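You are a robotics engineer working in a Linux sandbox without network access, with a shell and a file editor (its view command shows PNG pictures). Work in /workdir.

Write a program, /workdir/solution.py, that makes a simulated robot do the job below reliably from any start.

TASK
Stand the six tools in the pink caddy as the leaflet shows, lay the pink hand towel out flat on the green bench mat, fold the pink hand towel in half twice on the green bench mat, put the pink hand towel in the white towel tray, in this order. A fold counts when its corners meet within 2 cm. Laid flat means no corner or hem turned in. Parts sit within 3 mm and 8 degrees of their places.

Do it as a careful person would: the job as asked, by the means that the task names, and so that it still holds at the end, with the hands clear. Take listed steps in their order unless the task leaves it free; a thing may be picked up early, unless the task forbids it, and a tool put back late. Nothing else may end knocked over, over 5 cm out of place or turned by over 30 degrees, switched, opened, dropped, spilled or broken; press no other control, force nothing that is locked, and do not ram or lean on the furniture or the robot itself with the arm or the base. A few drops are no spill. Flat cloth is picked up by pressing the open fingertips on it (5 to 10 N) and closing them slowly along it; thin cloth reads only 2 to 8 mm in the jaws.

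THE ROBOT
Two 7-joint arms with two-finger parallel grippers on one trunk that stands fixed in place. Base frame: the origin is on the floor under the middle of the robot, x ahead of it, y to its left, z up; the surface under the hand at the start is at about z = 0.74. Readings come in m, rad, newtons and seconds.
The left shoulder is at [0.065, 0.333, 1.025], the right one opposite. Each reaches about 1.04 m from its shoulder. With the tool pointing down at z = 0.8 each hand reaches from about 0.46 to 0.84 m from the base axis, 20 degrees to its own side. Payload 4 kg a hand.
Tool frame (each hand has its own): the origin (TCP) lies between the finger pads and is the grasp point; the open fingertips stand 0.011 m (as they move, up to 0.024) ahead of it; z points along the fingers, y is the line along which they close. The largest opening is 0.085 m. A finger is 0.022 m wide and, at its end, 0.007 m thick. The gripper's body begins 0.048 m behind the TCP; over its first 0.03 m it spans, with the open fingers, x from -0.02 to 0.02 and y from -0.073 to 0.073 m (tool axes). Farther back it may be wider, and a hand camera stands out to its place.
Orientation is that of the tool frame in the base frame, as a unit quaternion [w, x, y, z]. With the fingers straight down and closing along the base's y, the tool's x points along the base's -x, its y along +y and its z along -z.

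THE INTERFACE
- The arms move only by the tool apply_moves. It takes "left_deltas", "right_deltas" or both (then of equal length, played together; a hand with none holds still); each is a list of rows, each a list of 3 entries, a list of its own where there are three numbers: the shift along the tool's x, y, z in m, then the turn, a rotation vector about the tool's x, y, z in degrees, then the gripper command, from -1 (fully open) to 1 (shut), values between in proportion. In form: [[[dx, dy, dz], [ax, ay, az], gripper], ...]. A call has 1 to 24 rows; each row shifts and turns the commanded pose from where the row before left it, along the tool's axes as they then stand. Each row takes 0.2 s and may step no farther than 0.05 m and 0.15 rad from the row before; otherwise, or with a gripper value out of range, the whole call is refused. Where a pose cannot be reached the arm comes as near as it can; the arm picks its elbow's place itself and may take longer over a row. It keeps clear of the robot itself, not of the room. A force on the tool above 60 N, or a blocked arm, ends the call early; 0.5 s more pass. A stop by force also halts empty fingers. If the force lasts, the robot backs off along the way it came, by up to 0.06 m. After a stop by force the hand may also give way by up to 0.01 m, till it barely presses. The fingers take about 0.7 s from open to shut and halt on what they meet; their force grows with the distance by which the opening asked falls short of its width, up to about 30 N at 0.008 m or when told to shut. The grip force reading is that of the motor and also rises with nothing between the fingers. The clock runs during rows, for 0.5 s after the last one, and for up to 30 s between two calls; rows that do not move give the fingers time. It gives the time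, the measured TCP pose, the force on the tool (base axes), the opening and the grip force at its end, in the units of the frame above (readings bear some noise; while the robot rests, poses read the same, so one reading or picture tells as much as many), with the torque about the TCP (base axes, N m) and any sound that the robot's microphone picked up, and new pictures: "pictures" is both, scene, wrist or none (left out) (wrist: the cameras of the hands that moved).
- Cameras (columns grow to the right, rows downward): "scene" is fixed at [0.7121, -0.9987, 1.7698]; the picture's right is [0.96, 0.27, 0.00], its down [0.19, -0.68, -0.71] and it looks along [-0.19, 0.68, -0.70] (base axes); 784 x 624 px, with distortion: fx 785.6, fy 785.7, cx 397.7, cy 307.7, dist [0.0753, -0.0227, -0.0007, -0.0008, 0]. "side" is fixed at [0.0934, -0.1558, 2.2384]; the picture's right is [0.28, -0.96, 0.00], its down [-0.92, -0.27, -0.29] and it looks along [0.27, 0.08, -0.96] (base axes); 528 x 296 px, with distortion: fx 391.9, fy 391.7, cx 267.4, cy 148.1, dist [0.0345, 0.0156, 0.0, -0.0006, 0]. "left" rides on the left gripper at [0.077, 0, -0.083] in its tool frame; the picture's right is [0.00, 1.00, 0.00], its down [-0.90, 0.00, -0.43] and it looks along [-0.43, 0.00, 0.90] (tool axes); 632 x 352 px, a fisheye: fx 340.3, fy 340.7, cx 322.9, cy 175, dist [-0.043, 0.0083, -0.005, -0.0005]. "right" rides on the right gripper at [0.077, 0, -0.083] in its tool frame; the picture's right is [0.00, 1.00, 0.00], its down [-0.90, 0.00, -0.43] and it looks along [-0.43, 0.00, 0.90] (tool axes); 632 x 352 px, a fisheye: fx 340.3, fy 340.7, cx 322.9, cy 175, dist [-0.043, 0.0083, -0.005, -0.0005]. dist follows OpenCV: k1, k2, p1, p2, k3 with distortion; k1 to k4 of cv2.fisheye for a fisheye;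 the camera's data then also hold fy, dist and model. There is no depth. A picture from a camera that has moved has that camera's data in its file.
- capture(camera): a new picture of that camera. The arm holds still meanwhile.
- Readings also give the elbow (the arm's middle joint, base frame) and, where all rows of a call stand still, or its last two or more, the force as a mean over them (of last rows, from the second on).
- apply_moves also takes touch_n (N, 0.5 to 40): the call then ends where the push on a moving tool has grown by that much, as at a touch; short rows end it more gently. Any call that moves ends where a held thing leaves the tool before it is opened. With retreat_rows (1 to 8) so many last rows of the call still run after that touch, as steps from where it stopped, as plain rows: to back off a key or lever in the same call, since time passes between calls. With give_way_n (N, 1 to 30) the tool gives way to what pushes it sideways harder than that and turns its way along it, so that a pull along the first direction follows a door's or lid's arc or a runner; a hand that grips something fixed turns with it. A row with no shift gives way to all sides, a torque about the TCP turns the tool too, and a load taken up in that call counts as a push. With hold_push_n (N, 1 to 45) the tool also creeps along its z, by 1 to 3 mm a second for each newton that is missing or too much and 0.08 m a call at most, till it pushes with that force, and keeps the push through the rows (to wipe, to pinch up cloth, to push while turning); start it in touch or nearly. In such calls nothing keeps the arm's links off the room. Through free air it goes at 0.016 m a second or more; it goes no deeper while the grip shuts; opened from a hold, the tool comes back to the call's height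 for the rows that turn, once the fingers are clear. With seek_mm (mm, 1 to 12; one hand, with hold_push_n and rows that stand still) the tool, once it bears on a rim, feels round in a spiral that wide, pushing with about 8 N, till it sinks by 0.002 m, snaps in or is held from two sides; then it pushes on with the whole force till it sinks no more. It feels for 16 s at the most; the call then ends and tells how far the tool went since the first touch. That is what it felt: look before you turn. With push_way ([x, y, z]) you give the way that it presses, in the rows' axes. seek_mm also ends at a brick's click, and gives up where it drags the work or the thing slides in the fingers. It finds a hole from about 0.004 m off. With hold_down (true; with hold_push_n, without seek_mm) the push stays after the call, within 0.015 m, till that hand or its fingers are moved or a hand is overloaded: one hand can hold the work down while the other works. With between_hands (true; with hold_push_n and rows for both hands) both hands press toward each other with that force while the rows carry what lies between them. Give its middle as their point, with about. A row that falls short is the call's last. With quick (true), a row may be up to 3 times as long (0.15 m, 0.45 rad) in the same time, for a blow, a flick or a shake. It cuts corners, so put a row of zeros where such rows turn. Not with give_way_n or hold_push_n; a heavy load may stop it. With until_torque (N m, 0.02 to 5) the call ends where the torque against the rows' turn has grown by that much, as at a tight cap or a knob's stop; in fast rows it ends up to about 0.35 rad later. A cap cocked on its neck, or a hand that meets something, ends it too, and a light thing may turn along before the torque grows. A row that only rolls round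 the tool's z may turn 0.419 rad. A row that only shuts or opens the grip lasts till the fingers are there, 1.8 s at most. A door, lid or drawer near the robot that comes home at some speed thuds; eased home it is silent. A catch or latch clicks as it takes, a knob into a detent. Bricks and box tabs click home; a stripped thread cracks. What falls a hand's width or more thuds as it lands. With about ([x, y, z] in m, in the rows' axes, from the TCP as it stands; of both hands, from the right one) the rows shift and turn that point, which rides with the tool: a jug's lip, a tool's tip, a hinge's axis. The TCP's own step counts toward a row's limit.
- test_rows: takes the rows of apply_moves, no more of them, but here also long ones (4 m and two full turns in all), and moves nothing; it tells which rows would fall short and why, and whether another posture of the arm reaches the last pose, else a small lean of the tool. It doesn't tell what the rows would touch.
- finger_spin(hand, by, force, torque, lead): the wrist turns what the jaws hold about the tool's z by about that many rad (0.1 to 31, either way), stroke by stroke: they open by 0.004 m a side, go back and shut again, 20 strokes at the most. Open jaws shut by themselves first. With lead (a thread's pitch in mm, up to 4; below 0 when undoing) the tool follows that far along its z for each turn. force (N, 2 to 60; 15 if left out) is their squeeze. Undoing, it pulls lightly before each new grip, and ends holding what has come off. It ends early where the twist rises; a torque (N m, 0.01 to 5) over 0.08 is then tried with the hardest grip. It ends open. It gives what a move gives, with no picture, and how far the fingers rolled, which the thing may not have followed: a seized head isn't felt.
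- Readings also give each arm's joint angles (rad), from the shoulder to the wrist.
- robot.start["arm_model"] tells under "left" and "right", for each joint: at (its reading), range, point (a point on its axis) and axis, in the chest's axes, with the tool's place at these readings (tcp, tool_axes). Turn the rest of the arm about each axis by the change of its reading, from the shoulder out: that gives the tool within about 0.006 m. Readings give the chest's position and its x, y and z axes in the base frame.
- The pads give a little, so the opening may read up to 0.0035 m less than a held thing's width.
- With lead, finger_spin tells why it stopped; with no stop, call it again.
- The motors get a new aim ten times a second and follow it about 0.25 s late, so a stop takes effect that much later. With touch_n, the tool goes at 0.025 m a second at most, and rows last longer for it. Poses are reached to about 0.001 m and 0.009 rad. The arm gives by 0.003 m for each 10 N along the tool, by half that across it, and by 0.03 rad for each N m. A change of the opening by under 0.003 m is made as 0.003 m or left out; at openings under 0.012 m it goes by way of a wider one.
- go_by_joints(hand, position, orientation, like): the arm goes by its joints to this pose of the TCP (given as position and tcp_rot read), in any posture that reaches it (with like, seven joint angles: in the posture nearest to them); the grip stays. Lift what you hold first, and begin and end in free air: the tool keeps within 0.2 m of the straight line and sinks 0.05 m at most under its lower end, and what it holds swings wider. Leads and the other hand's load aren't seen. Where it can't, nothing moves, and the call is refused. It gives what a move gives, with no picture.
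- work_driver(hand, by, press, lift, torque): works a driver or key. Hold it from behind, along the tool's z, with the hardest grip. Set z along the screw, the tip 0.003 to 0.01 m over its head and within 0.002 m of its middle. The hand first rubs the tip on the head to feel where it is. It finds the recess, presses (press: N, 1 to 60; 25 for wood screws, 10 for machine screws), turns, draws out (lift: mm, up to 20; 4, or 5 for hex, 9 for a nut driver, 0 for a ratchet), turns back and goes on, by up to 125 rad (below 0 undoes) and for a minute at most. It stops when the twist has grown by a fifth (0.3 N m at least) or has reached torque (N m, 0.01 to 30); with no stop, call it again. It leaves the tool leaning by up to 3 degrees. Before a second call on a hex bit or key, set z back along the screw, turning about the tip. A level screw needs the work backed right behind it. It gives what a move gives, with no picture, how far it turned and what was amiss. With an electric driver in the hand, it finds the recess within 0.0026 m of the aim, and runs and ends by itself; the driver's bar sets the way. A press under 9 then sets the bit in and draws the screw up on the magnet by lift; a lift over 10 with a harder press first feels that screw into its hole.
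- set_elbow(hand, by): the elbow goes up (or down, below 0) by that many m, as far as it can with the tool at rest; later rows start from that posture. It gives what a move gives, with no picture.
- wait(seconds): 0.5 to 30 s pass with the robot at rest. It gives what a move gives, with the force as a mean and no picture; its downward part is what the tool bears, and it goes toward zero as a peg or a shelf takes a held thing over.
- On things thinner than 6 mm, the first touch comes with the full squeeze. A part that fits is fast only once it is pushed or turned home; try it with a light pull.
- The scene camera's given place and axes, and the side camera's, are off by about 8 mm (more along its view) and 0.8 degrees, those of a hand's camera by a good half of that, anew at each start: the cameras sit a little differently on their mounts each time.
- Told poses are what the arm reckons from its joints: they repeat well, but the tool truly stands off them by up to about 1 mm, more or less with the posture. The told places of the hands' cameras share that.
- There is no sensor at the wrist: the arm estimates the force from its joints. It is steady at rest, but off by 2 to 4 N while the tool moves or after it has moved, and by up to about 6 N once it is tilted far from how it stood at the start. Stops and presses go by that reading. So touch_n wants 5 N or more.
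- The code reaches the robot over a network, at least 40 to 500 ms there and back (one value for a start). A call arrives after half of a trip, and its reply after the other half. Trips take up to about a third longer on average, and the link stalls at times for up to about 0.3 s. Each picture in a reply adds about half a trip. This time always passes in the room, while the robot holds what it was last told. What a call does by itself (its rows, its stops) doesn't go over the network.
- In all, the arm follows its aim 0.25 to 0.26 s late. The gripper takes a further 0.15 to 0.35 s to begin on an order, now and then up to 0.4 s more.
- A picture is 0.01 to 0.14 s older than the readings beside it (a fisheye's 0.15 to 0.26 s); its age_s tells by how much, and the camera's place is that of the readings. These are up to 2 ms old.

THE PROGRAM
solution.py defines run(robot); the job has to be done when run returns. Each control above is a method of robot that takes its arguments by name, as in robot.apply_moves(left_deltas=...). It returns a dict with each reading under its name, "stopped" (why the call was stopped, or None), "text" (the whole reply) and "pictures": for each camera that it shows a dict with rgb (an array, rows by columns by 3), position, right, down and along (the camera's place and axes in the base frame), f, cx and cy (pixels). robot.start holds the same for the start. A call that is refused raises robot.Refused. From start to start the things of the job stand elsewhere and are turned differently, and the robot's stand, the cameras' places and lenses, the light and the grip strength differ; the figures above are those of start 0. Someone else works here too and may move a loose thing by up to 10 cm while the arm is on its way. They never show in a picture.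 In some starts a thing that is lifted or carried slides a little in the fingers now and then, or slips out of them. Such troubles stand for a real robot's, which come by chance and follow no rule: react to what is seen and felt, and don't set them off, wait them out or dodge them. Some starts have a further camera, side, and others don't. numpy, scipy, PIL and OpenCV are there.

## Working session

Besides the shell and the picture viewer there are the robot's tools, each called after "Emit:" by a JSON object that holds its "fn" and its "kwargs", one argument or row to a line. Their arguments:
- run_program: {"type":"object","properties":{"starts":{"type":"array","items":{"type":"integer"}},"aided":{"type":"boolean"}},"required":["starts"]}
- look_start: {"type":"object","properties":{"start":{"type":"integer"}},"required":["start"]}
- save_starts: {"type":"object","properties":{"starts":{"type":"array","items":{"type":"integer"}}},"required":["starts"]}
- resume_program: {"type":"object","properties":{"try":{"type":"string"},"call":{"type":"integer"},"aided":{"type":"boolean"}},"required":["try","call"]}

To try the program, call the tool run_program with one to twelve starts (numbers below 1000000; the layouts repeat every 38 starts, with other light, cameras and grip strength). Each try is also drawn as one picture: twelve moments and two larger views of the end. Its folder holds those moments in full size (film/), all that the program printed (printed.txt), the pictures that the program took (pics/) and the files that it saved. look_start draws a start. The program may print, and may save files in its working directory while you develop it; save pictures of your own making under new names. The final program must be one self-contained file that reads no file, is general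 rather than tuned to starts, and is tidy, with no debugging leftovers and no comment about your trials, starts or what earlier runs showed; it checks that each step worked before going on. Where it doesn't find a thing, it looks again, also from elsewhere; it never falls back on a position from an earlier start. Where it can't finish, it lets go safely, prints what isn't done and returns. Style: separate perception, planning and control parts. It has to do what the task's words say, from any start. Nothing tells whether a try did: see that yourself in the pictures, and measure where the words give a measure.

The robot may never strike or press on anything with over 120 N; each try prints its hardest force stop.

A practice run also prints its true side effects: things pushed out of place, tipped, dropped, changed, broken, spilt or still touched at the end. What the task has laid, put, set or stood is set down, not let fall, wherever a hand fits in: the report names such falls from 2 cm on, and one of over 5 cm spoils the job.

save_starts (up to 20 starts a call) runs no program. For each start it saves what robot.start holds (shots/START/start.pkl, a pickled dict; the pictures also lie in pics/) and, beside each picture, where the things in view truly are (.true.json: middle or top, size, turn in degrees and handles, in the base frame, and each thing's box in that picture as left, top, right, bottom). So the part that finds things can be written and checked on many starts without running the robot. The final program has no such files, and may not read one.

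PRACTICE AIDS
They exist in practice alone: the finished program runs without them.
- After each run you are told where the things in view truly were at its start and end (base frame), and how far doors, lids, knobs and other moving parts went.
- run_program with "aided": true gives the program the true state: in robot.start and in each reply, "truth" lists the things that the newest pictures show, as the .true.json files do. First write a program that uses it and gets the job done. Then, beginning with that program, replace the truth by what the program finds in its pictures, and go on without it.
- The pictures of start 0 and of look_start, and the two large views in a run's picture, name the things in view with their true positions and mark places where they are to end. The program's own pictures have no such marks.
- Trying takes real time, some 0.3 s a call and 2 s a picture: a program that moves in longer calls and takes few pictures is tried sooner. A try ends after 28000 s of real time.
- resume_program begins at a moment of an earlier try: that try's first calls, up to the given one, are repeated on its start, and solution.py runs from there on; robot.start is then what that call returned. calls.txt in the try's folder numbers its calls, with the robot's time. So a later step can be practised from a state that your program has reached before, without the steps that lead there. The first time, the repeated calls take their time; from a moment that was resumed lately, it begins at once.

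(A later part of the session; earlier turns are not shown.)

```bash
cd /workdir; wc -l src/*.py dev/hooks.py; ls runs | tail -15
```

```text
   118 src/a_core.py
   260 src/b_model.py
     1 src/b_model0.py
   103 src/c_cam.py
   188 src/c_find.py
   172 src/c_fit.py
   193 src/c_towel.py
   505 src/d_cloth.py
    99 src/d_kin.py
   270 src/d_plan.py
   188 src/e_rig.py
   242 src/e_tools.py
   316 src/e_towel.py
    17 src/f_run.py
    96 dev/hooks.py
  2768 total
067_start90
067_start95
067_start96
068_start117
068_start118
068_start119
068_start121
068_start126
068_start127
068_start129
068_start136
068_start137
068_start138
068_start140
068_start141
```

```bash
cd /workdir; cat src/a_core.py src/b_model.py
```

```text
"""Fills the manicure caddy, then spreads the hand towel, folds it twice and puts it in the tray.

The file has four parts: models of the things, perception (pictures to poses), planning (poses to
grasps and arm postures) and control (moves, and the checked steps of the job).
"""
import contextlib
import functools
import itertools
import math
from dataclasses import dataclass, field

import cv2
import numpy as np
from scipy import ndimage
from scipy.optimize import least_squares
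from scipy.spatial.transform import Rotation

# ======================================================================================
# Geometry
# ======================================================================================

HANDS = ("left", "right")
UP = np.array([0.0, 0.0, 1.0])
TOOL_DOWN = np.diag([-1.0, 1.0, -1.0])


def turning(vector):
    """The rotation matrix of a rotation vector."""
    return cv2.Rodrigues(np.array(vector, float))[0]


def rot(axis, degrees):
    """Rotation matrix about 'x', 'y', 'z' or a vector."""
    return turning((np.eye(3)["xyz".index(axis)] if isinstance(axis, str) else unit(axis)) * math.radians(degrees))


def unit(v):
    v = np.asarray(v, float)
    return v / (np.linalg.norm(v, axis=-1, keepdims=True) + 1e-12)


def at_height(xy, z):
    xy = np.asarray(xy, float)[..., :2]
    return np.concatenate([xy, np.full(xy.shape[:-1] + (1,), z)], axis=-1)


def heading(v):
    return math.degrees(math.atan2(v[1], v[0]))


def direction(degrees):
    return np.array([math.cos(math.radians(degrees)), math.sin(math.radians(degrees))])


def wrap(degrees, period=360.0):
    return (degrees + period / 2) % period - period / 2


def hand_axes(yaw, pitch=0.0):
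    """Fingers down, turned by yaw; a pitch above 0 points them toward the camera's side."""
    return rot("z", yaw) @ TOOL_DOWN @ rot("y", pitch)


class Pose:
    """A rigid placement: position p and axes R."""

    def __init__(self, p, R=None):
        self.p = np.array(p, float)
        self.R = np.eye(3) if R is None else np.array(R, float)

    def __matmul__(self, other):
        return Pose(self.p + self.R @ other.p, self.R @ other.R)

    def inverse(self):
        return Pose(-self.R.T @ self.p, self.R.T)

    def to_world(self, points):
        return np.asarray(points, float) @ self.R.T + self.p

    def to_local(self, points):
        return (np.asarray(points, float) - self.p) @ self.R

    def shifted(self, by):
        return Pose(self.p + by, self.R)

    def raised(self, by):
        return self.shifted(UP * by)

    def nudged(self, twist):
        """Shifted by twist[:3] and turned by twist[3:], both along its own axes."""
        return self @ Pose(twist[:3], turning(twist[3:]))

    def turn_to(self, other):
        return cv2.Rodrigues(self.R.T @ other.R)[0].ravel()

    def toward(self, other, share):
        return Pose(self.p + (other.p - self.p) * share, self.R @ turning(self.turn_to(other) * share))

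    @property
    def yaw(self):
        return heading(self.R[:, 0])


def upright(xy, z, yaw):
    return Pose(at_height(xy, z), rot("z", yaw))


class Setback(Exception):
    """A step did not work out."""


class GivenUp(Setback):
    """A step has failed too often to be tried again."""


class NoWay(Setback):
    """A hand cannot get to a place; it has not moved."""



# ======================================================================================
# Models: the sizes and colours of the robot and of the things
# ======================================================================================

UPPER_ARM, FOREARM, TCP_TO_WRIST = 0.4208, 0.3144, 0.3095
FULL_OPENING = 0.085
CAMERA_ON_HAND = np.array([0.077, 0.0, -0.083])
BENCH_Z = 0.74
TOWEL_LENGTH, TOWEL_WIDTH, CLOTH, FOLD_TOLERANCE = 0.357, 0.278, 0.003, 0.02
BOARD_FLOOR, CADDY_FLOOR, TRAY_FLOOR, SOCKET_DEPTH = 0.004, 0.012, 0.004, 0.028

# Ranges of hue (degrees), saturation and lightness (1 for the grey bench top).
COLOURS = {
    "mat": ((136, 172), (0.14, 0.6), (0.15, 1.7)),
    "towel": ((-36, -7), (0.25, 1.1), (0.1, 2.0)),
    "washed-out towel": ((-62, -22), (0.1, 0.34), (0.9, 2.0)),
    "caddy": ((-5, 20), (0.12, 0.42), (0.4, 2.2)),
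    "wood": ((29, 46), (0.24, 0.64), (0.35, 1.8)),
    "amber": ((34.5, 52), (0.63, 1.1), (0.25, 1.9)),
    "orange": ((16, 33.5), (0.6, 1.1), (0.25, 1.9)),
    "purple": ((-102, -50), (0.28, 1.1), (0.05, 2.2)),
    "green": ((56, 128), (0.42, 1.1), (0.1, 1.0)),
    "teal": ((52, 178), (0.14, 0.75), (0.1, 0.9)),
    "glass": ((60, 205), (0.04, 0.16), (0.5, 2.0)),
    "bristle": ((-4, 29), (0.11, 0.55), (0.3, 1.8)),
    "black": (None, (-1.0, 1.1), (-1.0, 0.33)),
    "white": (None, (-1.0, 0.23), (0.55, 2.5)),
}


def ellipse(a, b, count=20):
    t = np.arange(count) * 2 * math.pi / count
    return np.c_[a * np.cos(t), b * np.sin(t)]


def circle(diameter):
    return ellipse(diameter / 2, diameter / 2)


def rounded_box(length, width, radius, count=4):
    corners = []
    for k, signs in enumerate([(1, 1), (-1, 1), (-1, -1), (1, -1)]):
        centre = np.array(signs) * [length / 2 - radius, width / 2 - radius]
        corners += [centre + radius * direction(90 * k + t) for t in np.linspace(0, 90, count)]
    return np.array(corners)


def box(length, width):
    return np.array([(1, 1), (-1, 1), (-1, -1), (1, -1)]) * [length / 2, width / 2]


def hexagon(across_flats):
    return np.array([across_flats / math.sqrt(3) * direction(30 + 60 * k) for k in range(6)])


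def triangle(to_side, to_tip):
    """An even triangle with cut tips; one tip points along +y."""
    half = (2 * to_side - to_tip) / math.sqrt(3)
    return np.array([to_tip * direction(t) + side * half * direction(t + 90)
                     for t in (90, 210, 330) for side in (-1, 1)])


def points_along(starts, ends, spacing):
    """Evenly spread points on straight edges, and the edges' directions there."""
    counts = np.maximum(1, np.round(np.linalg.norm(ends - starts, axis=1) / spacing)).astype(int)
    edge = np.repeat(np.arange(len(counts)), counts)
    share = (np.arange(len(edge)) - np.repeat(np.cumsum(counts) - counts, counts) + 0.5) / counts[edge]
    return starts[edge] + share[:, None] * (ends - starts)[edge], unit(ends - starts)[edge]


class Solid:
    """A convex piece of one colour: a section raised from z0 to z1, at the top scaled and shifted."""

    def __init__(self, colour, section, z0, z1, taper=1.0, lean=(0.0, 0.0)):
        self.colour, self.section, self.z0, self.z1 = colour, section, z0, z1
        low, high = at_height(section, z0), at_height(section * taper + lean, z1)
        n = len(section)
        side = unit(np.cross(np.roll(low, -1, axis=0) - low, high - low))
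        self.normals = np.vstack([side, -UP, UP])
        self.offsets = np.r_[(side * low).sum(axis=1), -z0, z1]
        self.corners = np.r_[low, high]
        self.centre = self.corners.mean(axis=0)
        index = np.arange(n)
        self.starts = np.r_[low, high, low]
        self.ends = np.r_[np.roll(low, -1, axis=0), np.roll(high, -1, axis=0), high]
        self.faces = np.c_[np.r_[index, index, index], np.r_[[n] * n, [n + 1] * n, np.roll(index, 1)]]

    def outline(self, eye, spacing):
        """Points and directions along the edges that bound the piece as seen from the eye."""
        facing = self.normals @ eye > self.offsets
        edges = facing[self.faces[:, 0]] != facing[self.faces[:, 1]]
        return points_along(self.starts[edges], self.ends[edges], spacing)

    def creases(self, eye, spacing):
        """Points and directions along the edges between two sides that are both turned to the eye."""
        facing = self.normals @ unit((eye - self.centre) * [1, 1, 0]) > 0.35
        edges = facing[self.faces].all(axis=1)
        return points_along(self.starts[edges], self.ends[edges], spacing)

    def hides(self, eye, points, swell=0.0):
        """Which of the points have the piece between them and the eye."""
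        start = self.normals @ eye - self.offsets - swell
        rate = (points - eye) @ self.normals.T
        with np.errstate(divide="ignore", invalid="ignore"):
            t = -start / rate
        enter = np.where(rate < 0, t, -np.inf).max(axis=-1)
        leave = np.where(rate >= 0, t, np.inf).min(axis=-1)
        return (enter < leave) & (enter < 1) & (leave > 0)

    def gaps(self, points):
        """How far each point is outside the piece, at the least; below 0 inside."""
        return (points @ self.normals.T - self.offsets).max(axis=-1)


def block(x, y, z, lean=(0.0, 0.0)):
    """A box between the given pairs of bounds."""
    return Solid(None, box(np.ptp(x), np.ptp(y)) + [np.mean(x), np.mean(y)], min(z), max(z), lean=lean)


@dataclass(eq=False)
class Shape:
    """A thing in its own frame: the origin under its middle, z up."""
    name: str
    solids: list
    holes: list = field(default_factory=list)
    spacing: float = 0.002

    @property
    def height(self):
        return max(solid.z1 for solid in self.solids)

    @property
    def footprint(self):
        return self.solids[0].section

    def wireframe(self):
        """Points on all edges, one for each small cell of space that they pass."""
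        points = np.vstack([np.r_[solid.corners, points_along(solid.starts, solid.ends, 0.008)[0]]
                            for solid in self.solids])
        return points[np.unique(np.round(points / 0.005), axis=0, return_index=True)[1]]

    def extent(self):
        return np.linalg.norm(self.wireframe, axis=1).max()

    def gaps(self, points):
        return np.min([solid.gaps(points) for solid in self.solids], axis=0)

    def hides(self, eye, points, swell=0.0):
        return np.any([solid.hides(eye, points, swell) for solid in self.solids], axis=0)


@dataclass(eq=False)
class Tool(Shape):
    """A tool, with its sockets and how it is gripped.

    It looks the same again after a turn by its symmetry. Flats are the turns of the hand against
    it at which the pads meet faces; at the turn lying_flat they close level when it lies on its
    side. The fingertips come down to grip_height above its foot, or when it lies to lying_height,
    and a grip makes it narrower by the share that give tells. Creased is a piece whose sides show
    different shades; they tell how the tool is turned where the grip does not.
    """
    hole: np.ndarray = None
    in_caddy: float = 0.0
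    in_board: float = 0.0
    symmetry: int = 360
    flats: tuple = (0,)
    lying_flat: int = 0
    grip_height: float = 0.0
    lying_height: float = None
    give: float = 0.0
    creased: Solid = None


ROUND = 30
PEN_SECTION = triangle(0.0055, 0.0101)
BRUSH_HANDLE = Solid("black", hexagon(0.018), 0, 0.058)

# In the order of the leaflet's steps.
TOOLS = [
    Tool("almond oil bottle",
         [Solid("amber", circle(0.026), 0, 0.042), Solid("amber", circle(0.026), 0.042, 0.047, 0.7),
          Solid("amber", circle(0.016), 0.047, 0.08)],
         hole=circle(0.0272), in_caddy=-0.095, in_board=0.0205, symmetry=ROUND, flats=tuple(range(0, 180, ROUND)),
         grip_height=0.051),
    Tool("shine block", [Solid("purple", box(0.024, 0.024), 0, 0.09)],
         hole=box(0.0252, 0.0252), in_caddy=-0.055, in_board=0.1015, symmetry=90, flats=(0, 90),
         grip_height=0.054, give=0.18),
    Tool("dusting brush",
         [BRUSH_HANDLE, Solid("amber", circle(0.017), 0.058, 0.068),
          Solid("bristle", circle(0.016), 0.068, 0.087, 1.75), Solid("bristle", circle(0.028), 0.087, 0.098, 0.7)],
         hole=hexagon(0.0192), in_caddy=0.0175, in_board=-0.103, symmetry=60, flats=tuple(range(0, 180, 30)),
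         lying_flat=30, grip_height=0.07, lying_height=0.031, creased=BRUSH_HANDLE),
    Tool("glass nail file",
         [Solid("teal", box(0.016, 0.004), 0, 0.048), Solid("glass", box(0.016, 0.004), 0.048, 0.124)],
         hole=box(0.0172, 0.0052), in_caddy=-0.0175, in_board=0.0615, symmetry=180, lying_flat=90, grip_height=0.07),
    Tool("balm stick",
         [Solid("green", ellipse(0.013, 0.008), 0, 0.046), Solid("white", ellipse(0.013, 0.008), 0.046, 0.074)],
         hole=ellipse(0.0136, 0.0086), in_caddy=0.095, in_board=-0.0605, symmetry=180, lying_flat=90,
         grip_height=0.043),
    Tool("corrector pen", [Solid("orange", PEN_SECTION, 0, 0.08), Solid("white", PEN_SECTION, 0.08, 0.112)],
         hole=triangle(0.0061, 0.0107), in_caddy=0.055, in_board=-0.02, symmetry=120, flats=(0, 60, 120),
         lying_flat=90, grip_height=0.062),
]
CADDY = Shape("caddy", [Solid("caddy", rounded_box(0.24, 0.07, 0.011), 0, 0.04)],
              [at_height(tool.hole + [tool.in_caddy, 0], 0.039) for tool in TOOLS], 0.005)
BOARD = Shape("parts board", [Solid("wood", rounded_box(0.246, 0.08, 0.008), 0, 0.024)],
              [at_height(tool.hole + [tool.in_board, 0], 0.0235) for tool in TOOLS], 0.005)
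MAT = Shape("bench mat", [Solid("mat", rounded_box(0.42, 0.40, 0.02), -0.001, 0)], spacing=0.008)
TRAY = Shape("towel tray", [Solid("white", rounded_box(0.215, 0.265, 0.02), -0.002, -0.001)]
             + [block((side * 0.0975, side * 0.1075), (-0.128, 0.128), (0, 0.03)) for side in (-1, 1)]
             + [block((-0.103, 0.103), (side * 0.1225, side * 0.1325), (0, 0.03)) for side in (-1, 1)])

# The fixed furniture, and the space in which the leaflet may stand, in the mat's frame.
BENCH_FRONT = -0.238
FURNITURE = Shape("furniture", [block((-1.0, 1.0), (0.62, 0.7), (-0.7, 1.5)),
                                block((0.245, 0.6), (-0.7, 0.7), (0.62, 1.5))])
LEAFLET_SPACE = Shape("leaflet", [block((0.175, 0.4), (-0.28, 0.36), (0, 0.27), lean=(0.1, 0))])
ROBOT_STAND = Shape("stand", [block((-0.3, 0.14), (-0.6, 0.6), (0.5, 0.875))])


def socket(tool, holder, holder_pose):
    """Where the tool stands in the caddy or in the board."""
    return holder_pose @ Pose([tool.in_caddy, 0, CADDY_FLOOR] if holder is CADDY else [tool.in_board, 0, BOARD_FLOOR])


def lying(tool, foot_xy, bearing):
    """The tool on its side on the bench, its top toward the bearing."""
    R = rot("z", bearing) @ rot("y", 90) @ rot("z", -tool.lying_flat)
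    return Pose(at_height(foot_xy, BENCH_Z - (tool.solids[0].corners @ R[2]).min()), R)


def fingertip_reach(opening):
    """How far the fingertips stand ahead of the TCP."""
    return 0.024 - 0.013 * (opening / FULL_OPENING) ** 2.4


def gripper(opening):
    return gripper_opened_by(round(max(opening, 0.0) * 1000))


@functools.cache
def gripper_opened_by(millimetres):
    """Fingers, their links, body, wrist and camera, in the tool frame."""
    half, tip = millimetres / 2000, fingertip_reach(millimetres / 1000)
    solids = []
    for side in (-1, 1):
        solids += [block((-0.011, 0.011), (side * half, side * (half + 0.008)), (tip - 0.018, tip)),
                   block((-0.011, 0.011), (side * half, side * (half + 0.015)), (tip - 0.04, tip - 0.018)),
                   block((-0.02, 0.02), (side * (half + 0.004), side * (half + 0.03)), (-0.048, tip - 0.04))]
    span = min(0.073, half + 0.052)
    return Shape("gripper", solids + [
        block((-0.02, 0.02), (-span, span), (-0.11, -0.048)),
        Solid(None, ellipse(0.046, 0.046, 8), -0.24, -0.078),
        block((-0.055, 0), (-0.017, 0.017), (-0.125, -0.082)),
        block((0.04, 0.102), (-0.015, 0.015), (-0.125, -0.075)),
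        block((0.03, 0.082), (-0.047, 0.047), (-0.175, -0.13))])
```

```bash
cd /workdir; cat src/c_cam.py src/c_fit.py
```

```text
# ======================================================================================
# Perception
# ======================================================================================


def grey_of(rgb, known=None):
    """The logarithm of the colour that the grey bench top has in a picture.

    With the grey that the same camera showed before, only the brightness is found anew.
    """
    pixels = np.log(cv2.blur(rgb, (5, 5))[::4, ::4].reshape(-1, 3) + 6.0)
    pixels = pixels[pixels.mean(axis=1) > 4.2]
    grey = np.full(3, 5.1) if known is None else known
    for width in (0.25, 0.1, 0.05) if known is None else (0.06,):
        plain = pixels[np.ptp(pixels - grey, axis=1) < width]
        if len(plain) > 600:
            cast = np.median(plain - plain.mean(axis=1, keepdims=True), axis=0) if known is None else grey
            grey = cast - cast.mean() + np.median(plain.mean(axis=1))
    return grey


def ramp(value, low, high, soft):
    return np.clip((value - low) / soft + 0.5, 0, 1) * np.clip((high - value) / soft + 0.5, 0, 1)


def colour_match(tones, colour):
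    """How well (0 to 1) the tones, as View.tones gives them, fit a named colour."""
    (hue, saturation, light), (hues, saturations, lights) = tones, COLOURS[colour]
    match = ramp(light, *lights, 0.06) * ramp(saturation, *saturations, 0.03)
    if hues:
        half = (hues[1] - hues[0]) / 2
        match = match * ramp(wrap(hue - hues[0] - half), -half, half, 3.0)
    return match.astype(np.float32)


def sample(image, pixels):
    """Bilinear lookup at any array of pixel positions; 0 outside the picture."""
    flat = np.asarray(pixels, np.float32).reshape(-1, 2)
    grid = np.resize(flat, (len(flat) // 1024 + 1, 1024, 2))
    values = cv2.remap(image, grid, None, cv2.INTER_LINEAR).reshape((-1,) + image.shape[2:])
    return values[:len(flat)].reshape(np.shape(pixels)[:-1] + image.shape[2:])


class View:
    """One picture with its camera model."""

    def __init__(self, picture, mount_error=None, known_grey=None):
        self.rgb = np.ascontiguousarray(picture["rgb"], np.uint8)
        self.image = cv2.GaussianBlur(self.rgb.astype(np.float32), (0, 0), 0.7)
        self.grey = grey_of(self.rgb, known_grey)
        self.image_tones = self.tones(self.image)
        self.usable = np.ones(self.rgb.shape[:2], np.float32)
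        self.matches = {}
        u, _, v = np.linalg.svd(np.array([picture["right"], picture["down"], picture["along"]], float).T)
        self.told = Pose(picture["position"], u @ v)
        self.pose = self.told if mount_error is None else self.told.nudged(mount_error)
        self.focal = np.array([picture["f"], picture.get("fy", picture["f"])], float)
        self.centre = np.array([picture["cx"], picture["cy"]], float)
        self.dist = np.array(picture.get("dist", np.zeros(5)), float)
        self.fisheye = picture.get("model") == "fisheye"

    def tones(self, colours):
        """Hue (degrees), saturation and lightness, with the camera's colour cast taken out."""
        red, green, blue = np.moveaxis((colours + 6.0) * np.exp(-self.grey).astype(np.float32), -1, 0)
        light = np.maximum(np.maximum(red, green), blue)
        hue = np.degrees(np.arctan2(math.sqrt(3) * (green - blue), 2 * red - green - blue))
        return hue, (light - np.minimum(np.minimum(red, green), blue)) / (light + 0.03), light

    def match(self, colour):
        if colour not in self.matches:
            self.matches[colour] = colour_match(self.image_tones, colour) * self.usable
        return self.matches[colour]

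    def blank_out(self, solids, pose, border):
        """Marks what these solids cover, and so many pixels around, as not to be used."""
        for solid in solids:
            hull = cv2.convexHull(np.round(self.project(pose.to_world(solid.corners))).astype(np.int32))
            cv2.fillConvexPoly(self.usable, hull, 0.0)
            cv2.polylines(self.usable, [hull], True, 0.0, 2 * border)
        self.matches = {}

    def project(self, points, pose=None):
        X, k = (pose or self.pose).to_local(points), self.dist
        if self.fisheye:
            r = np.hypot(X[..., 0], X[..., 1]) + 1e-12
            t = np.minimum(np.arctan2(r, X[..., 2]), 1.5)
            t2 = t * t
            xy = X[..., :2] * (t * (1 + t2 * (k[0] + t2 * (k[1] + t2 * (k[2] + t2 * k[3])))) / r)[..., None]
        else:
            x, y = np.moveaxis(np.clip(X[..., :2] / np.maximum(X[..., 2:], 1e-3), -1.5, 1.5), -1, 0)
            r2 = x * x + y * y
            gain = 1 + r2 * (k[0] + r2 * (k[1] + r2 * k[4]))
            xy = np.stack([x * gain + 2 * k[2] * x * y + k[3] * (r2 + 2 * x * x),
                           y * gain + 2 * k[3] * x * y + k[2] * (r2 + 2 * y * y)], axis=-1)
        return xy * self.focal + self.centre

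    def shows(self, colour, points):
        return sample(self.match(colour), self.project(points))

    def covers(self, points):
        return sample(self.usable, self.project(points))


# ---------------------------------------------------------------- fitting models to edges


@dataclass
class Sighting:
    """One thing in one view: where it is thought to be, and what may stand before it."""
    view: View
    shape: Shape
    pose: Pose
    others: dict = field(default_factory=dict)
    camera: Pose = None
    by_colour: bool = True


def in_sight(points, eye, things, swell=0.0):
    """Which of the points are hidden by none of the things (shapes with their poses)."""
    shown = np.ones(len(points), bool)
    for shape, pose in things.items():
        shown &= ~shape.hides(pose.to_local(eye), pose.to_local(points), swell)
    return shown


def expected_edges(sighting):
    """The visible edges of a thing: points, directions, colour, a point on their inner side, and kind."""
    shape, pose, camera = sighting.shape, sighting.pose, sighting.camera or sighting.view.pose
    eye = pose.to_local(camera.p)
    edges = []
    lines = [(solid, solid.outline(eye, shape.spacing), "outline") for solid in shape.solids]
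    if getattr(shape, "creased", None):
        lines.append((shape.creased, shape.creased.creases(eye, shape.spacing / 2), "crease"))
    for solid, (points, along), kind in lines:
        shown = in_sight(pose.to_world(points), camera.p, sighting.others, 0.0005)
        for other in shape.solids:
            if other is not solid:
                shown &= ~other.hides(eye, points, -0.0004)
        edges.append((points[shown], along[shown], solid.colour, solid.centre, kind))
    for rim in shape.holes:
        points, along = points_along(rim, np.roll(rim, -1, axis=0), 0.002)
        shown = in_sight(pose.to_world(points), camera.p, sighting.others, 0.0015)
        edges.append((points[shown], along[shown], shape.solids[0].colour, rim.mean(axis=0), "hole"))
    return [edge for edge in edges if len(edge[0])]


def measure_edges(sighting, reach):
    """Seeks each expected edge point across its edge, up to reach pixels away.

    Gives the points in the thing's frame, their normals in the picture, where along these each
    was found, and how clearly (0 to 1).
    """
    view, pose = sighting.view, sighting.pose
    steps = np.arange(-reach - 2.5, reach + 2.51, 0.5)
    found = [(np.zeros((0, 3)), np.zeros((0, 2)), np.zeros(0), np.zeros(0))]
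    for points, along, colour, middle, kind in expected_edges(sighting):
        pixels = view.project(pose.to_world(points), sighting.camera)
        tangent = unit(view.project(pose.to_world(points + 1e-4 * along), sighting.camera) - pixels)
        normal = tangent[:, ::-1] * [1, -1]
        inward = view.project(pose.to_world(points + 0.01 * (middle - points)), sighting.camera) - pixels
        normal *= np.where(((normal * inward).sum(axis=1) > 0) == (kind == "hole"), 1, -1)[:, None]
        keep = np.min([sample(view.usable, pixels + t * normal) for t in (-3, 3)], axis=0) > 0.99
        if not keep.any():
            continue
        points, pixels, tangent, normal = points[keep], pixels[keep], tangent[keep], normal[keep]
        line = pixels[:, None] + steps[:, None] * normal[:, None]
        profile = np.mean([sample(view.image, line + t * tangent[:, None]) for t in (-1, 0, 1)], axis=0)
        change = profile[:, 6:-4] - profile[:, 4:-6]
        level = profile[:, :-10].mean(axis=-1) + profile[:, 10:].mean(axis=-1) + 30
        match = colour_match(view.tones(profile), colour)
        if not sighting.by_colour:
            slope, gate = np.linalg.norm(change, axis=-1), 1.0
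        elif kind == "hole":
            slope, gate = np.maximum(-change.mean(axis=-1), 0), match[:, :-10]
        elif kind == "crease":
            slope, gate = np.linalg.norm(change, axis=-1), match[:, :-10] * match[:, 10:]
        else:
            slope, gate = np.linalg.norm(change, axis=-1), match[:, :-10] * (1 - match[:, 10:])
        peak = slope >= ndimage.maximum_filter1d(slope, 3, axis=1, mode="constant", cval=np.inf)
        clarity = np.minimum(slope / level / 0.02, 4.0) * gate * peak
        best = np.argmax(clarity * np.exp(-0.5 * (steps[5:-5] / reach) ** 2), axis=1).clip(1, slope.shape[1] - 2)
        rows = np.arange(len(best))
        before, top, after = (slope[rows, best + k] for k in (-1, 0, 1))
        offset = steps[5:-5][best] + 0.25 * np.clip((after - before) / (2 * top - before - after + 1e-6), -1, 1)
        found.append((points, normal, (pixels * normal).sum(axis=1) + offset, np.minimum(clarity[rows, best], 1.0)))
    return [np.concatenate(column) for column in zip(*found)]


def edge_evidence(sighting, poses, blur=1, lengthwise=0.4):
    """How clearly (0 to 1) the picture shows the thing's edges at each of these poses, and how many it could show.

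    Edges along the thing's length count for less, as they tell less.
    """
    view, edges = sighting.view, expected_edges(sighting) or [(np.zeros((1, 3)), UP[None])]
    points, along = (np.vstack([edge[k] for edge in edges]) for k in (0, 1))
    weight = np.where(np.abs(along[:, 2]) < 0.5, 1.0, lengthwise)
    pixels, ahead = (view.project([pose.to_world(p) for pose in poses]) for p in (points, points + 1e-4 * along))
    tangent = unit(ahead - pixels)
    normal = tangent[..., ::-1] * [1, -1]
    before, after = (np.mean([sample(view.image, pixels + side * normal + t * tangent) for t in (-1.5, 0, 1.5)], axis=0)
                     for side in (-blur, blur))
    clarity = np.minimum(np.linalg.norm(after - before, axis=-1) / (before + after + 30).mean(axis=-1) / 0.08, 1)
    weight = weight * sample(view.usable, pixels)
    return (clarity * weight).sum(axis=1) / (weight.sum(axis=1) + 1e-6), weight.sum(axis=1)


@dataclass
class Fit:
    """The unknowns that were found, and how many edge points were expected and were met."""
    values: np.ndarray
    expected: int
    met: int

    @property
    def share(self):
        return self.met / max(self.expected, 1)


def fit_edges(sightings_for, leeway, reaches=(8, 5, 3, 2)):
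    """Finds the unknowns (zero give or take leeway) that lay the expected edges on the seen ones."""
    leeway = np.array(leeway, float)
    x = np.zeros(len(leeway))
    for reach in reaches:
        measured = [measure_edges(sighting, reach) for sighting in sightings_for(x * leeway)]
        clarity = np.concatenate([m[3] for m in measured])

        def misfit(x):
            return np.concatenate([(s.view.project(s.pose.to_world(points), s.camera) * normal).sum(axis=1) - place
                                   for s, (points, normal, place, _) in zip(sightings_for(x * leeway), measured)])

        error = misfit(x)
        J = np.array([(misfit(x + 1e-3 * e) - error) / 1e-3 for e in np.eye(len(x))]).T
        step = np.zeros(len(x))
        for scale in np.geomspace(reach, max(0.5, reach / 5), 6):
            weight = clarity / (1 + ((error + J @ step) / scale) ** 2) ** 2
            step = -np.linalg.solve(J.T @ (J * weight[:, None]) + np.eye(len(x)), J.T @ (weight * error) + x)
        x = x + step
    return Fit(x * leeway, len(error), int(((np.abs(error + J @ step) < 1.2) & (clarity > 0.3)).sum()))


def slid(pose, values):
    """The pose after a shift (x, y) and a turn in the bench's plane."""
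    return Pose(pose.p + [values[0], values[1], 0], rot("z", math.degrees(values[2])) @ pose.R)


def without(things, *shapes):
    return {shape: pose for shape, pose in things.items() if shape not in shapes and shape is not MAT}


def track(shape, pose, views, things, reaches=(8, 5, 3, 2), leeway=(0.004, 0.004, 0.1)):
    """Refines the pose of a thing on the bench. Gives the pose and the fit."""
    others = without(things, shape)
    if isinstance(shape, Tool) and shape.symmetry == ROUND and pose.R[2, 2] > 0.9:
        leeway = (leeway[0], leeway[1], 1e-4)
    fit = fit_edges(lambda x: [Sighting(view, shape, slid(pose, x), others) for view in views], leeway, reaches)
    return slid(pose, fit.values), fit


def calibrate(views, things, loose, reaches=(14, 10, 7, 5, 3, 2, 2)):
    """Finds how a camera sits off its told place, from the edges of caddy and mat.

    The poses of the loose things are found along with it. Gives the error, these poses and the fit.
    """
    def poses(x):
        return {shape: slid(things[shape], x[6 + 3 * k:]) for k, shape in enumerate(loose)}

    def sightings(x):
        placed = {**things, **poses(x)}
        return [Sighting(view, shape, placed[shape], without(things, shape), view.told.nudged(x[:6]))
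                for view in views for shape in (CADDY, MAT)]

    fit = fit_edges(sightings, [0.005] * 3 + [0.01] * 3 + [value for shape in loose for value in (0.01, 0.01, 1e-4 if shape is MAT else 0.03)], reaches)
    return fit.values[:6], poses(fit.values), fit
```

```bash
cd /workdir; cat src/c_find.py
```

```text
# ---------------------------------------------------------------- finding things


class Chart:
    """A grid over a part of the bench; rows run along x, columns along y."""

    def __init__(self, low, high, cell):
        self.low, self.cell = np.array(low[:2], float), cell
        self.xy = np.moveaxis(np.mgrid[low[0]:high[0]:cell, low[1]:high[1]:cell], 0, -1)

    def index(self, xy):
        """Column and row of places on the bench."""
        return ((np.asarray(xy)[..., :2] - self.low) / self.cell)[..., ::-1]

    def place(self, index):
        return self.low + np.asarray(index, float)[..., ::-1] * self.cell

    def shows(self, views, colours, z):
        points = at_height(self.xy, z)
        return np.max([view.shows(colour, points) for view in views for colour in colours], axis=0)


def bench_chart(mat, cell):
    return Chart(mat.p[:2] + [BENCH_FRONT - 0.02, -0.75], mat.p[:2] + [0.26, 0.63], cell)


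def off_footprint(shape, pose, xy):
    """How far places on the bench lie outside an upright thing's footprint; below 0 inside."""
    solid = shape.solids[0]
    return (pose.to_local(at_height(xy, 0.0))[..., :2] @ solid.normals[:-2, :2].T - solid.offsets[:-2]).max(axis=-1)


def best_stamp(shape, evidence, chart, yaws, band, ring):
    """Where the footprint has most evidence in a band inside its rim and least in a ring outside.

    Gives the pose and the difference of the two means.
    """
    count = math.ceil((np.linalg.norm(shape.footprint, axis=1).max() + ring) / chart.cell)
    stamp = np.moveaxis(np.mgrid[-count:count + 1, -count:count + 1], 0, -1) * chart.cell
    best = (None, -np.inf)
    for yaw in yaws:
        depth = off_footprint(shape, upright((0, 0), 0, yaw), stamp)
        inside, outside = ramp(depth, -band, 0, chart.cell), ramp(depth, 0, ring, chart.cell)
        kernel = (inside / inside.sum() - outside / outside.sum()).astype(np.float32)
        score = cv2.filter2D(evidence.astype(np.float32), -1, kernel, borderType=cv2.BORDER_CONSTANT)
        cell = np.unravel_index(score.argmax(), score.shape)
        if score[cell] > best[1]:
            best = (upright(chart.xy[cell], BENCH_Z, yaw), float(score[cell]))
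    return best


def find_mat(views):
    chart = Chart((0.0, -0.8), (1.2, 0.8), 0.005)
    pose, score = best_stamp(MAT, chart.shows(views, ("mat", "towel"), BENCH_Z), chart, [0], 0.06, 0.04)
    return pose if score > 0.2 else None


def find_holder(shape, views, things):
    """The caddy or the board; its holes tell which way round it stands."""
    chart = bench_chart(things[MAT], 0.004)
    evidence = chart.shows(views, [shape.solids[0].colour], BENCH_Z + 0.7 * shape.height)
    pose, score = best_stamp(shape, evidence, chart, range(0, 180, 4), 0.025, 0.02)
    if score < 0.25:
        return None
    fits = [track(shape, pose @ Pose(np.zeros(3), rot("z", turn)), views, things, (12, 8, 5, 3, 2), (0.01, 0.01, 0.1))
            for turn in (0, 180)]
    pose, fit = max(fits, key=lambda found: found[1].met)
    return pose if fit.share > 0.25 else None


def shows_both_ends(view, shape, pose):
    ends = np.outer([-1, 1], [shape.footprint[:, 0].max() + 0.01, 0, 0]) + UP * shape.height
    return view.covers(pose.to_world(ends)).min() > 0.5


def find_tray(view, mat):
    """The tray, by the thin bright line of its rim."""
    chart = bench_chart(mat, 0.0025)
    _, saturation, light = view.image_tones
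    ridge = cv2.morphologyEx(np.log(light), cv2.MORPH_TOPHAT, np.ones((7, 7), np.uint8))
    ridge = np.minimum(ridge / 0.1, 1.0) * (saturation < 0.15) * (light > 0.7) * view.usable
    evidence = sample(ridge.astype(np.float32), view.project(at_height(chart.xy, BENCH_Z + TRAY.height)))
    pose, score = best_stamp(TRAY, evidence, chart, np.arange(-90, 90, 1.5), 0.004, 0.012)
    return pose if score > 0.25 else None


def likeness(tool, feet, axis, views):
    """How well the views show a tool with its foot at each of these places and its top along the axis."""
    score = {solid.colour: np.zeros(len(feet)) for solid in tool.solids}
    count = {solid.colour: np.zeros(len(feet)) for solid in tool.solids}
    for view in views:
        front = view.pose.p - feet - axis * tool.height / 2
        front = unit(front - (front @ axis)[:, None] * axis)
        side = np.cross(axis, front)
        for solid in tool.solids:
            near, far = solid.offsets[:-2].min(), np.linalg.norm(solid.corners[:, :2], axis=1).max() + 0.004
            probes = [(feet + z * axis + near * front, [feet + z * axis + sign * far * side for sign in (-1, 1)], 1)
                      for z in np.arange(solid.z0 + 0.004, solid.z1, 0.008)]
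            if solid is tool.solids[-1]:
                top = feet + tool.height * axis
                probes.append((top, [top - far * front + 0.003 * axis], 3))
            for inside, outside, weight in probes:
                beside = 0 if solid.colour == "white" else np.mean([view.shows(solid.colour, p) for p in outside], axis=0)
                score[solid.colour] += weight * view.shows(solid.colour, inside) * (1 - 0.7 * beside)
                count[solid.colour] += weight * view.covers(inside)
    shares = [score[colour] / (count[colour] + 1) for colour in score]
    return (np.mean(shares, axis=0) + np.min(shares, axis=0)) / 2


def tool_guesses(tool, views, things):
    """Poses worth a closer look: in either socket, standing loose, lying."""
    guesses = [socket(tool, holder, things[holder]) for holder in (BOARD, CADDY) if holder in things]
    xy = bench_chart(things[MAT], 0.003).xy.reshape(-1, 2)
    key = [solid for solid in tool.solids if solid.colour != "white"][-1]
    stances = [[upright((0, 0), BENCH_Z, 0)], [lying(tool, (0, 0), bearing) for bearing in range(0, 360, 12)]]
    for poses in stances:
        spots = at_height(xy, poses[0].to_world(key.centre)[2])
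        spots = spots[np.mean([view.shows(key.colour, spots) for view in views], axis=0) > 0.55 - 0.1 * min(len(views), 3)]
        spots = spots[::len(spots) * len(poses) // 20000 + 1]
        if len(spots):
            feet = [spots - pose.R @ key.centre for pose in poses]
            scores = np.array([likeness(tool, f, pose.R[:, 2], views) for f, pose in zip(feet, poses)])
            k, i = np.unravel_index(scores.argmax(), scores.shape)
            turns = [0] if len(poses) > 1 else range(0, tool.symmetry, ROUND if tool.symmetry == ROUND else tool.symmetry // 8)
            if scores[k, i] > 0.2:
                guesses += [Pose(feet[k][i], poses[k].R @ rot("z", turn)) for turn in turns]
    return guesses


def stands(pose):
    return pose.R[2, 2] > 0.9


def find_tool(tool, views, things):
    """The pose of a tool that the views bear out best, or None."""
    best, most = None, 0.0
    for guess in tool_guesses(tool, views, things):
        in_socket = stands(guess) and guess.p[2] > BENCH_Z + BOARD_FLOOR / 2
        pose, fit = track(tool, guess, views, things, leeway=(0.001, 0.001, 0.01) if in_socket else (0.005, 0.005, 0.2))
        if in_socket:
            possible = np.linalg.norm(pose.p - guess.p) < 0.005
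        else:
            possible = not stands(pose) or all(off_footprint(holder, things[holder], pose.p) > 0
                                               for holder in (BOARD, CADDY) if holder in things)
        colours = likeness(tool, pose.p[None], pose.R[:, 2], views)[0]
        score = colours * fit.share * math.sqrt(fit.met)
        if possible and fit.met >= 20 and fit.share > 0.25 and colours > 0.2 and score > most:
            best, most = pose, score
    return best


def find_held(tool, held, hand, view, others, pushed):
    """How a tool sits in the hand that gripped it as held; None if the view does not show it there.

    It may have slid along its length or, above all once it has been pushed, tipped between the pads.
    """
    pads = Pose([0, 0, 0.008])

    def placed(slide, tip, turn, roll, across=0.0, sideways=0.0):
        return pads.nudged([across, sideways, 0, roll, tip, 0]) @ pads.inverse() @ held.nudged([0, 0, -slide, 0, 0, turn])

    def sighting(x):
        pose = placed(*x[:6])
        return Sighting(view, tool, hand @ Pose(pose.p, np.diag([1, 1 - x[6], 1]) @ pose.R), others, by_colour=False)

    def merit(evidence, slide, tip):
        doubt = np.sqrt(np.abs(slide) / 0.001) + (1 if pushed else 2) * np.sqrt(np.abs(np.degrees(tip)))
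        return (evidence[0] - 0.4) * evidence[1] - doubt

    slips = np.array(list(itertools.product(np.arange(-7, 15) * 0.002, np.radians(np.arange(-20, 21)))))
    turns, rolls = (np.radians(np.arange(-24, 30, 12)), (-0.06, 0, 0.06)) if tool.creased else ([0], [0])
    leeway = [0.001, 0.005, *((0.1, 0.02) if tool.creased else (0.003, 0.005)), 0.0003, 0.0004, tool.give / 8 + 1e-4]
    found = []
    for turn, roll in itertools.product(turns, rolls):
        start = np.array([0, 0, turn, roll, 0, 0, tool.give])
        poses = [hand @ placed(*slip, turn, roll) for slip in slips]
        merits = merit(edge_evidence(sighting(start), poses, blur=2, lengthwise=0.1), *slips.T)
        for slip in {(0, 0), tuple(slips[merits.argmax()]), tuple(slips[np.where(slips[:, 1], -np.inf, merits).argmax()])}:
            start[:2] = slip
            x = start + fit_edges(lambda x: [sighting(start + x)], leeway, (5, 3, 2)).values
            evidence = edge_evidence(sighting(x), [sighting(x).pose])
            found.append((merit(evidence, *slip)[0], evidence[0][0], x))
    _, clarity, x = max(found, key=lambda entry: entry[0])
    DBG[:] = found
    return placed(*x[:6]) if clarity > 0.6 else None
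DBG = []
```

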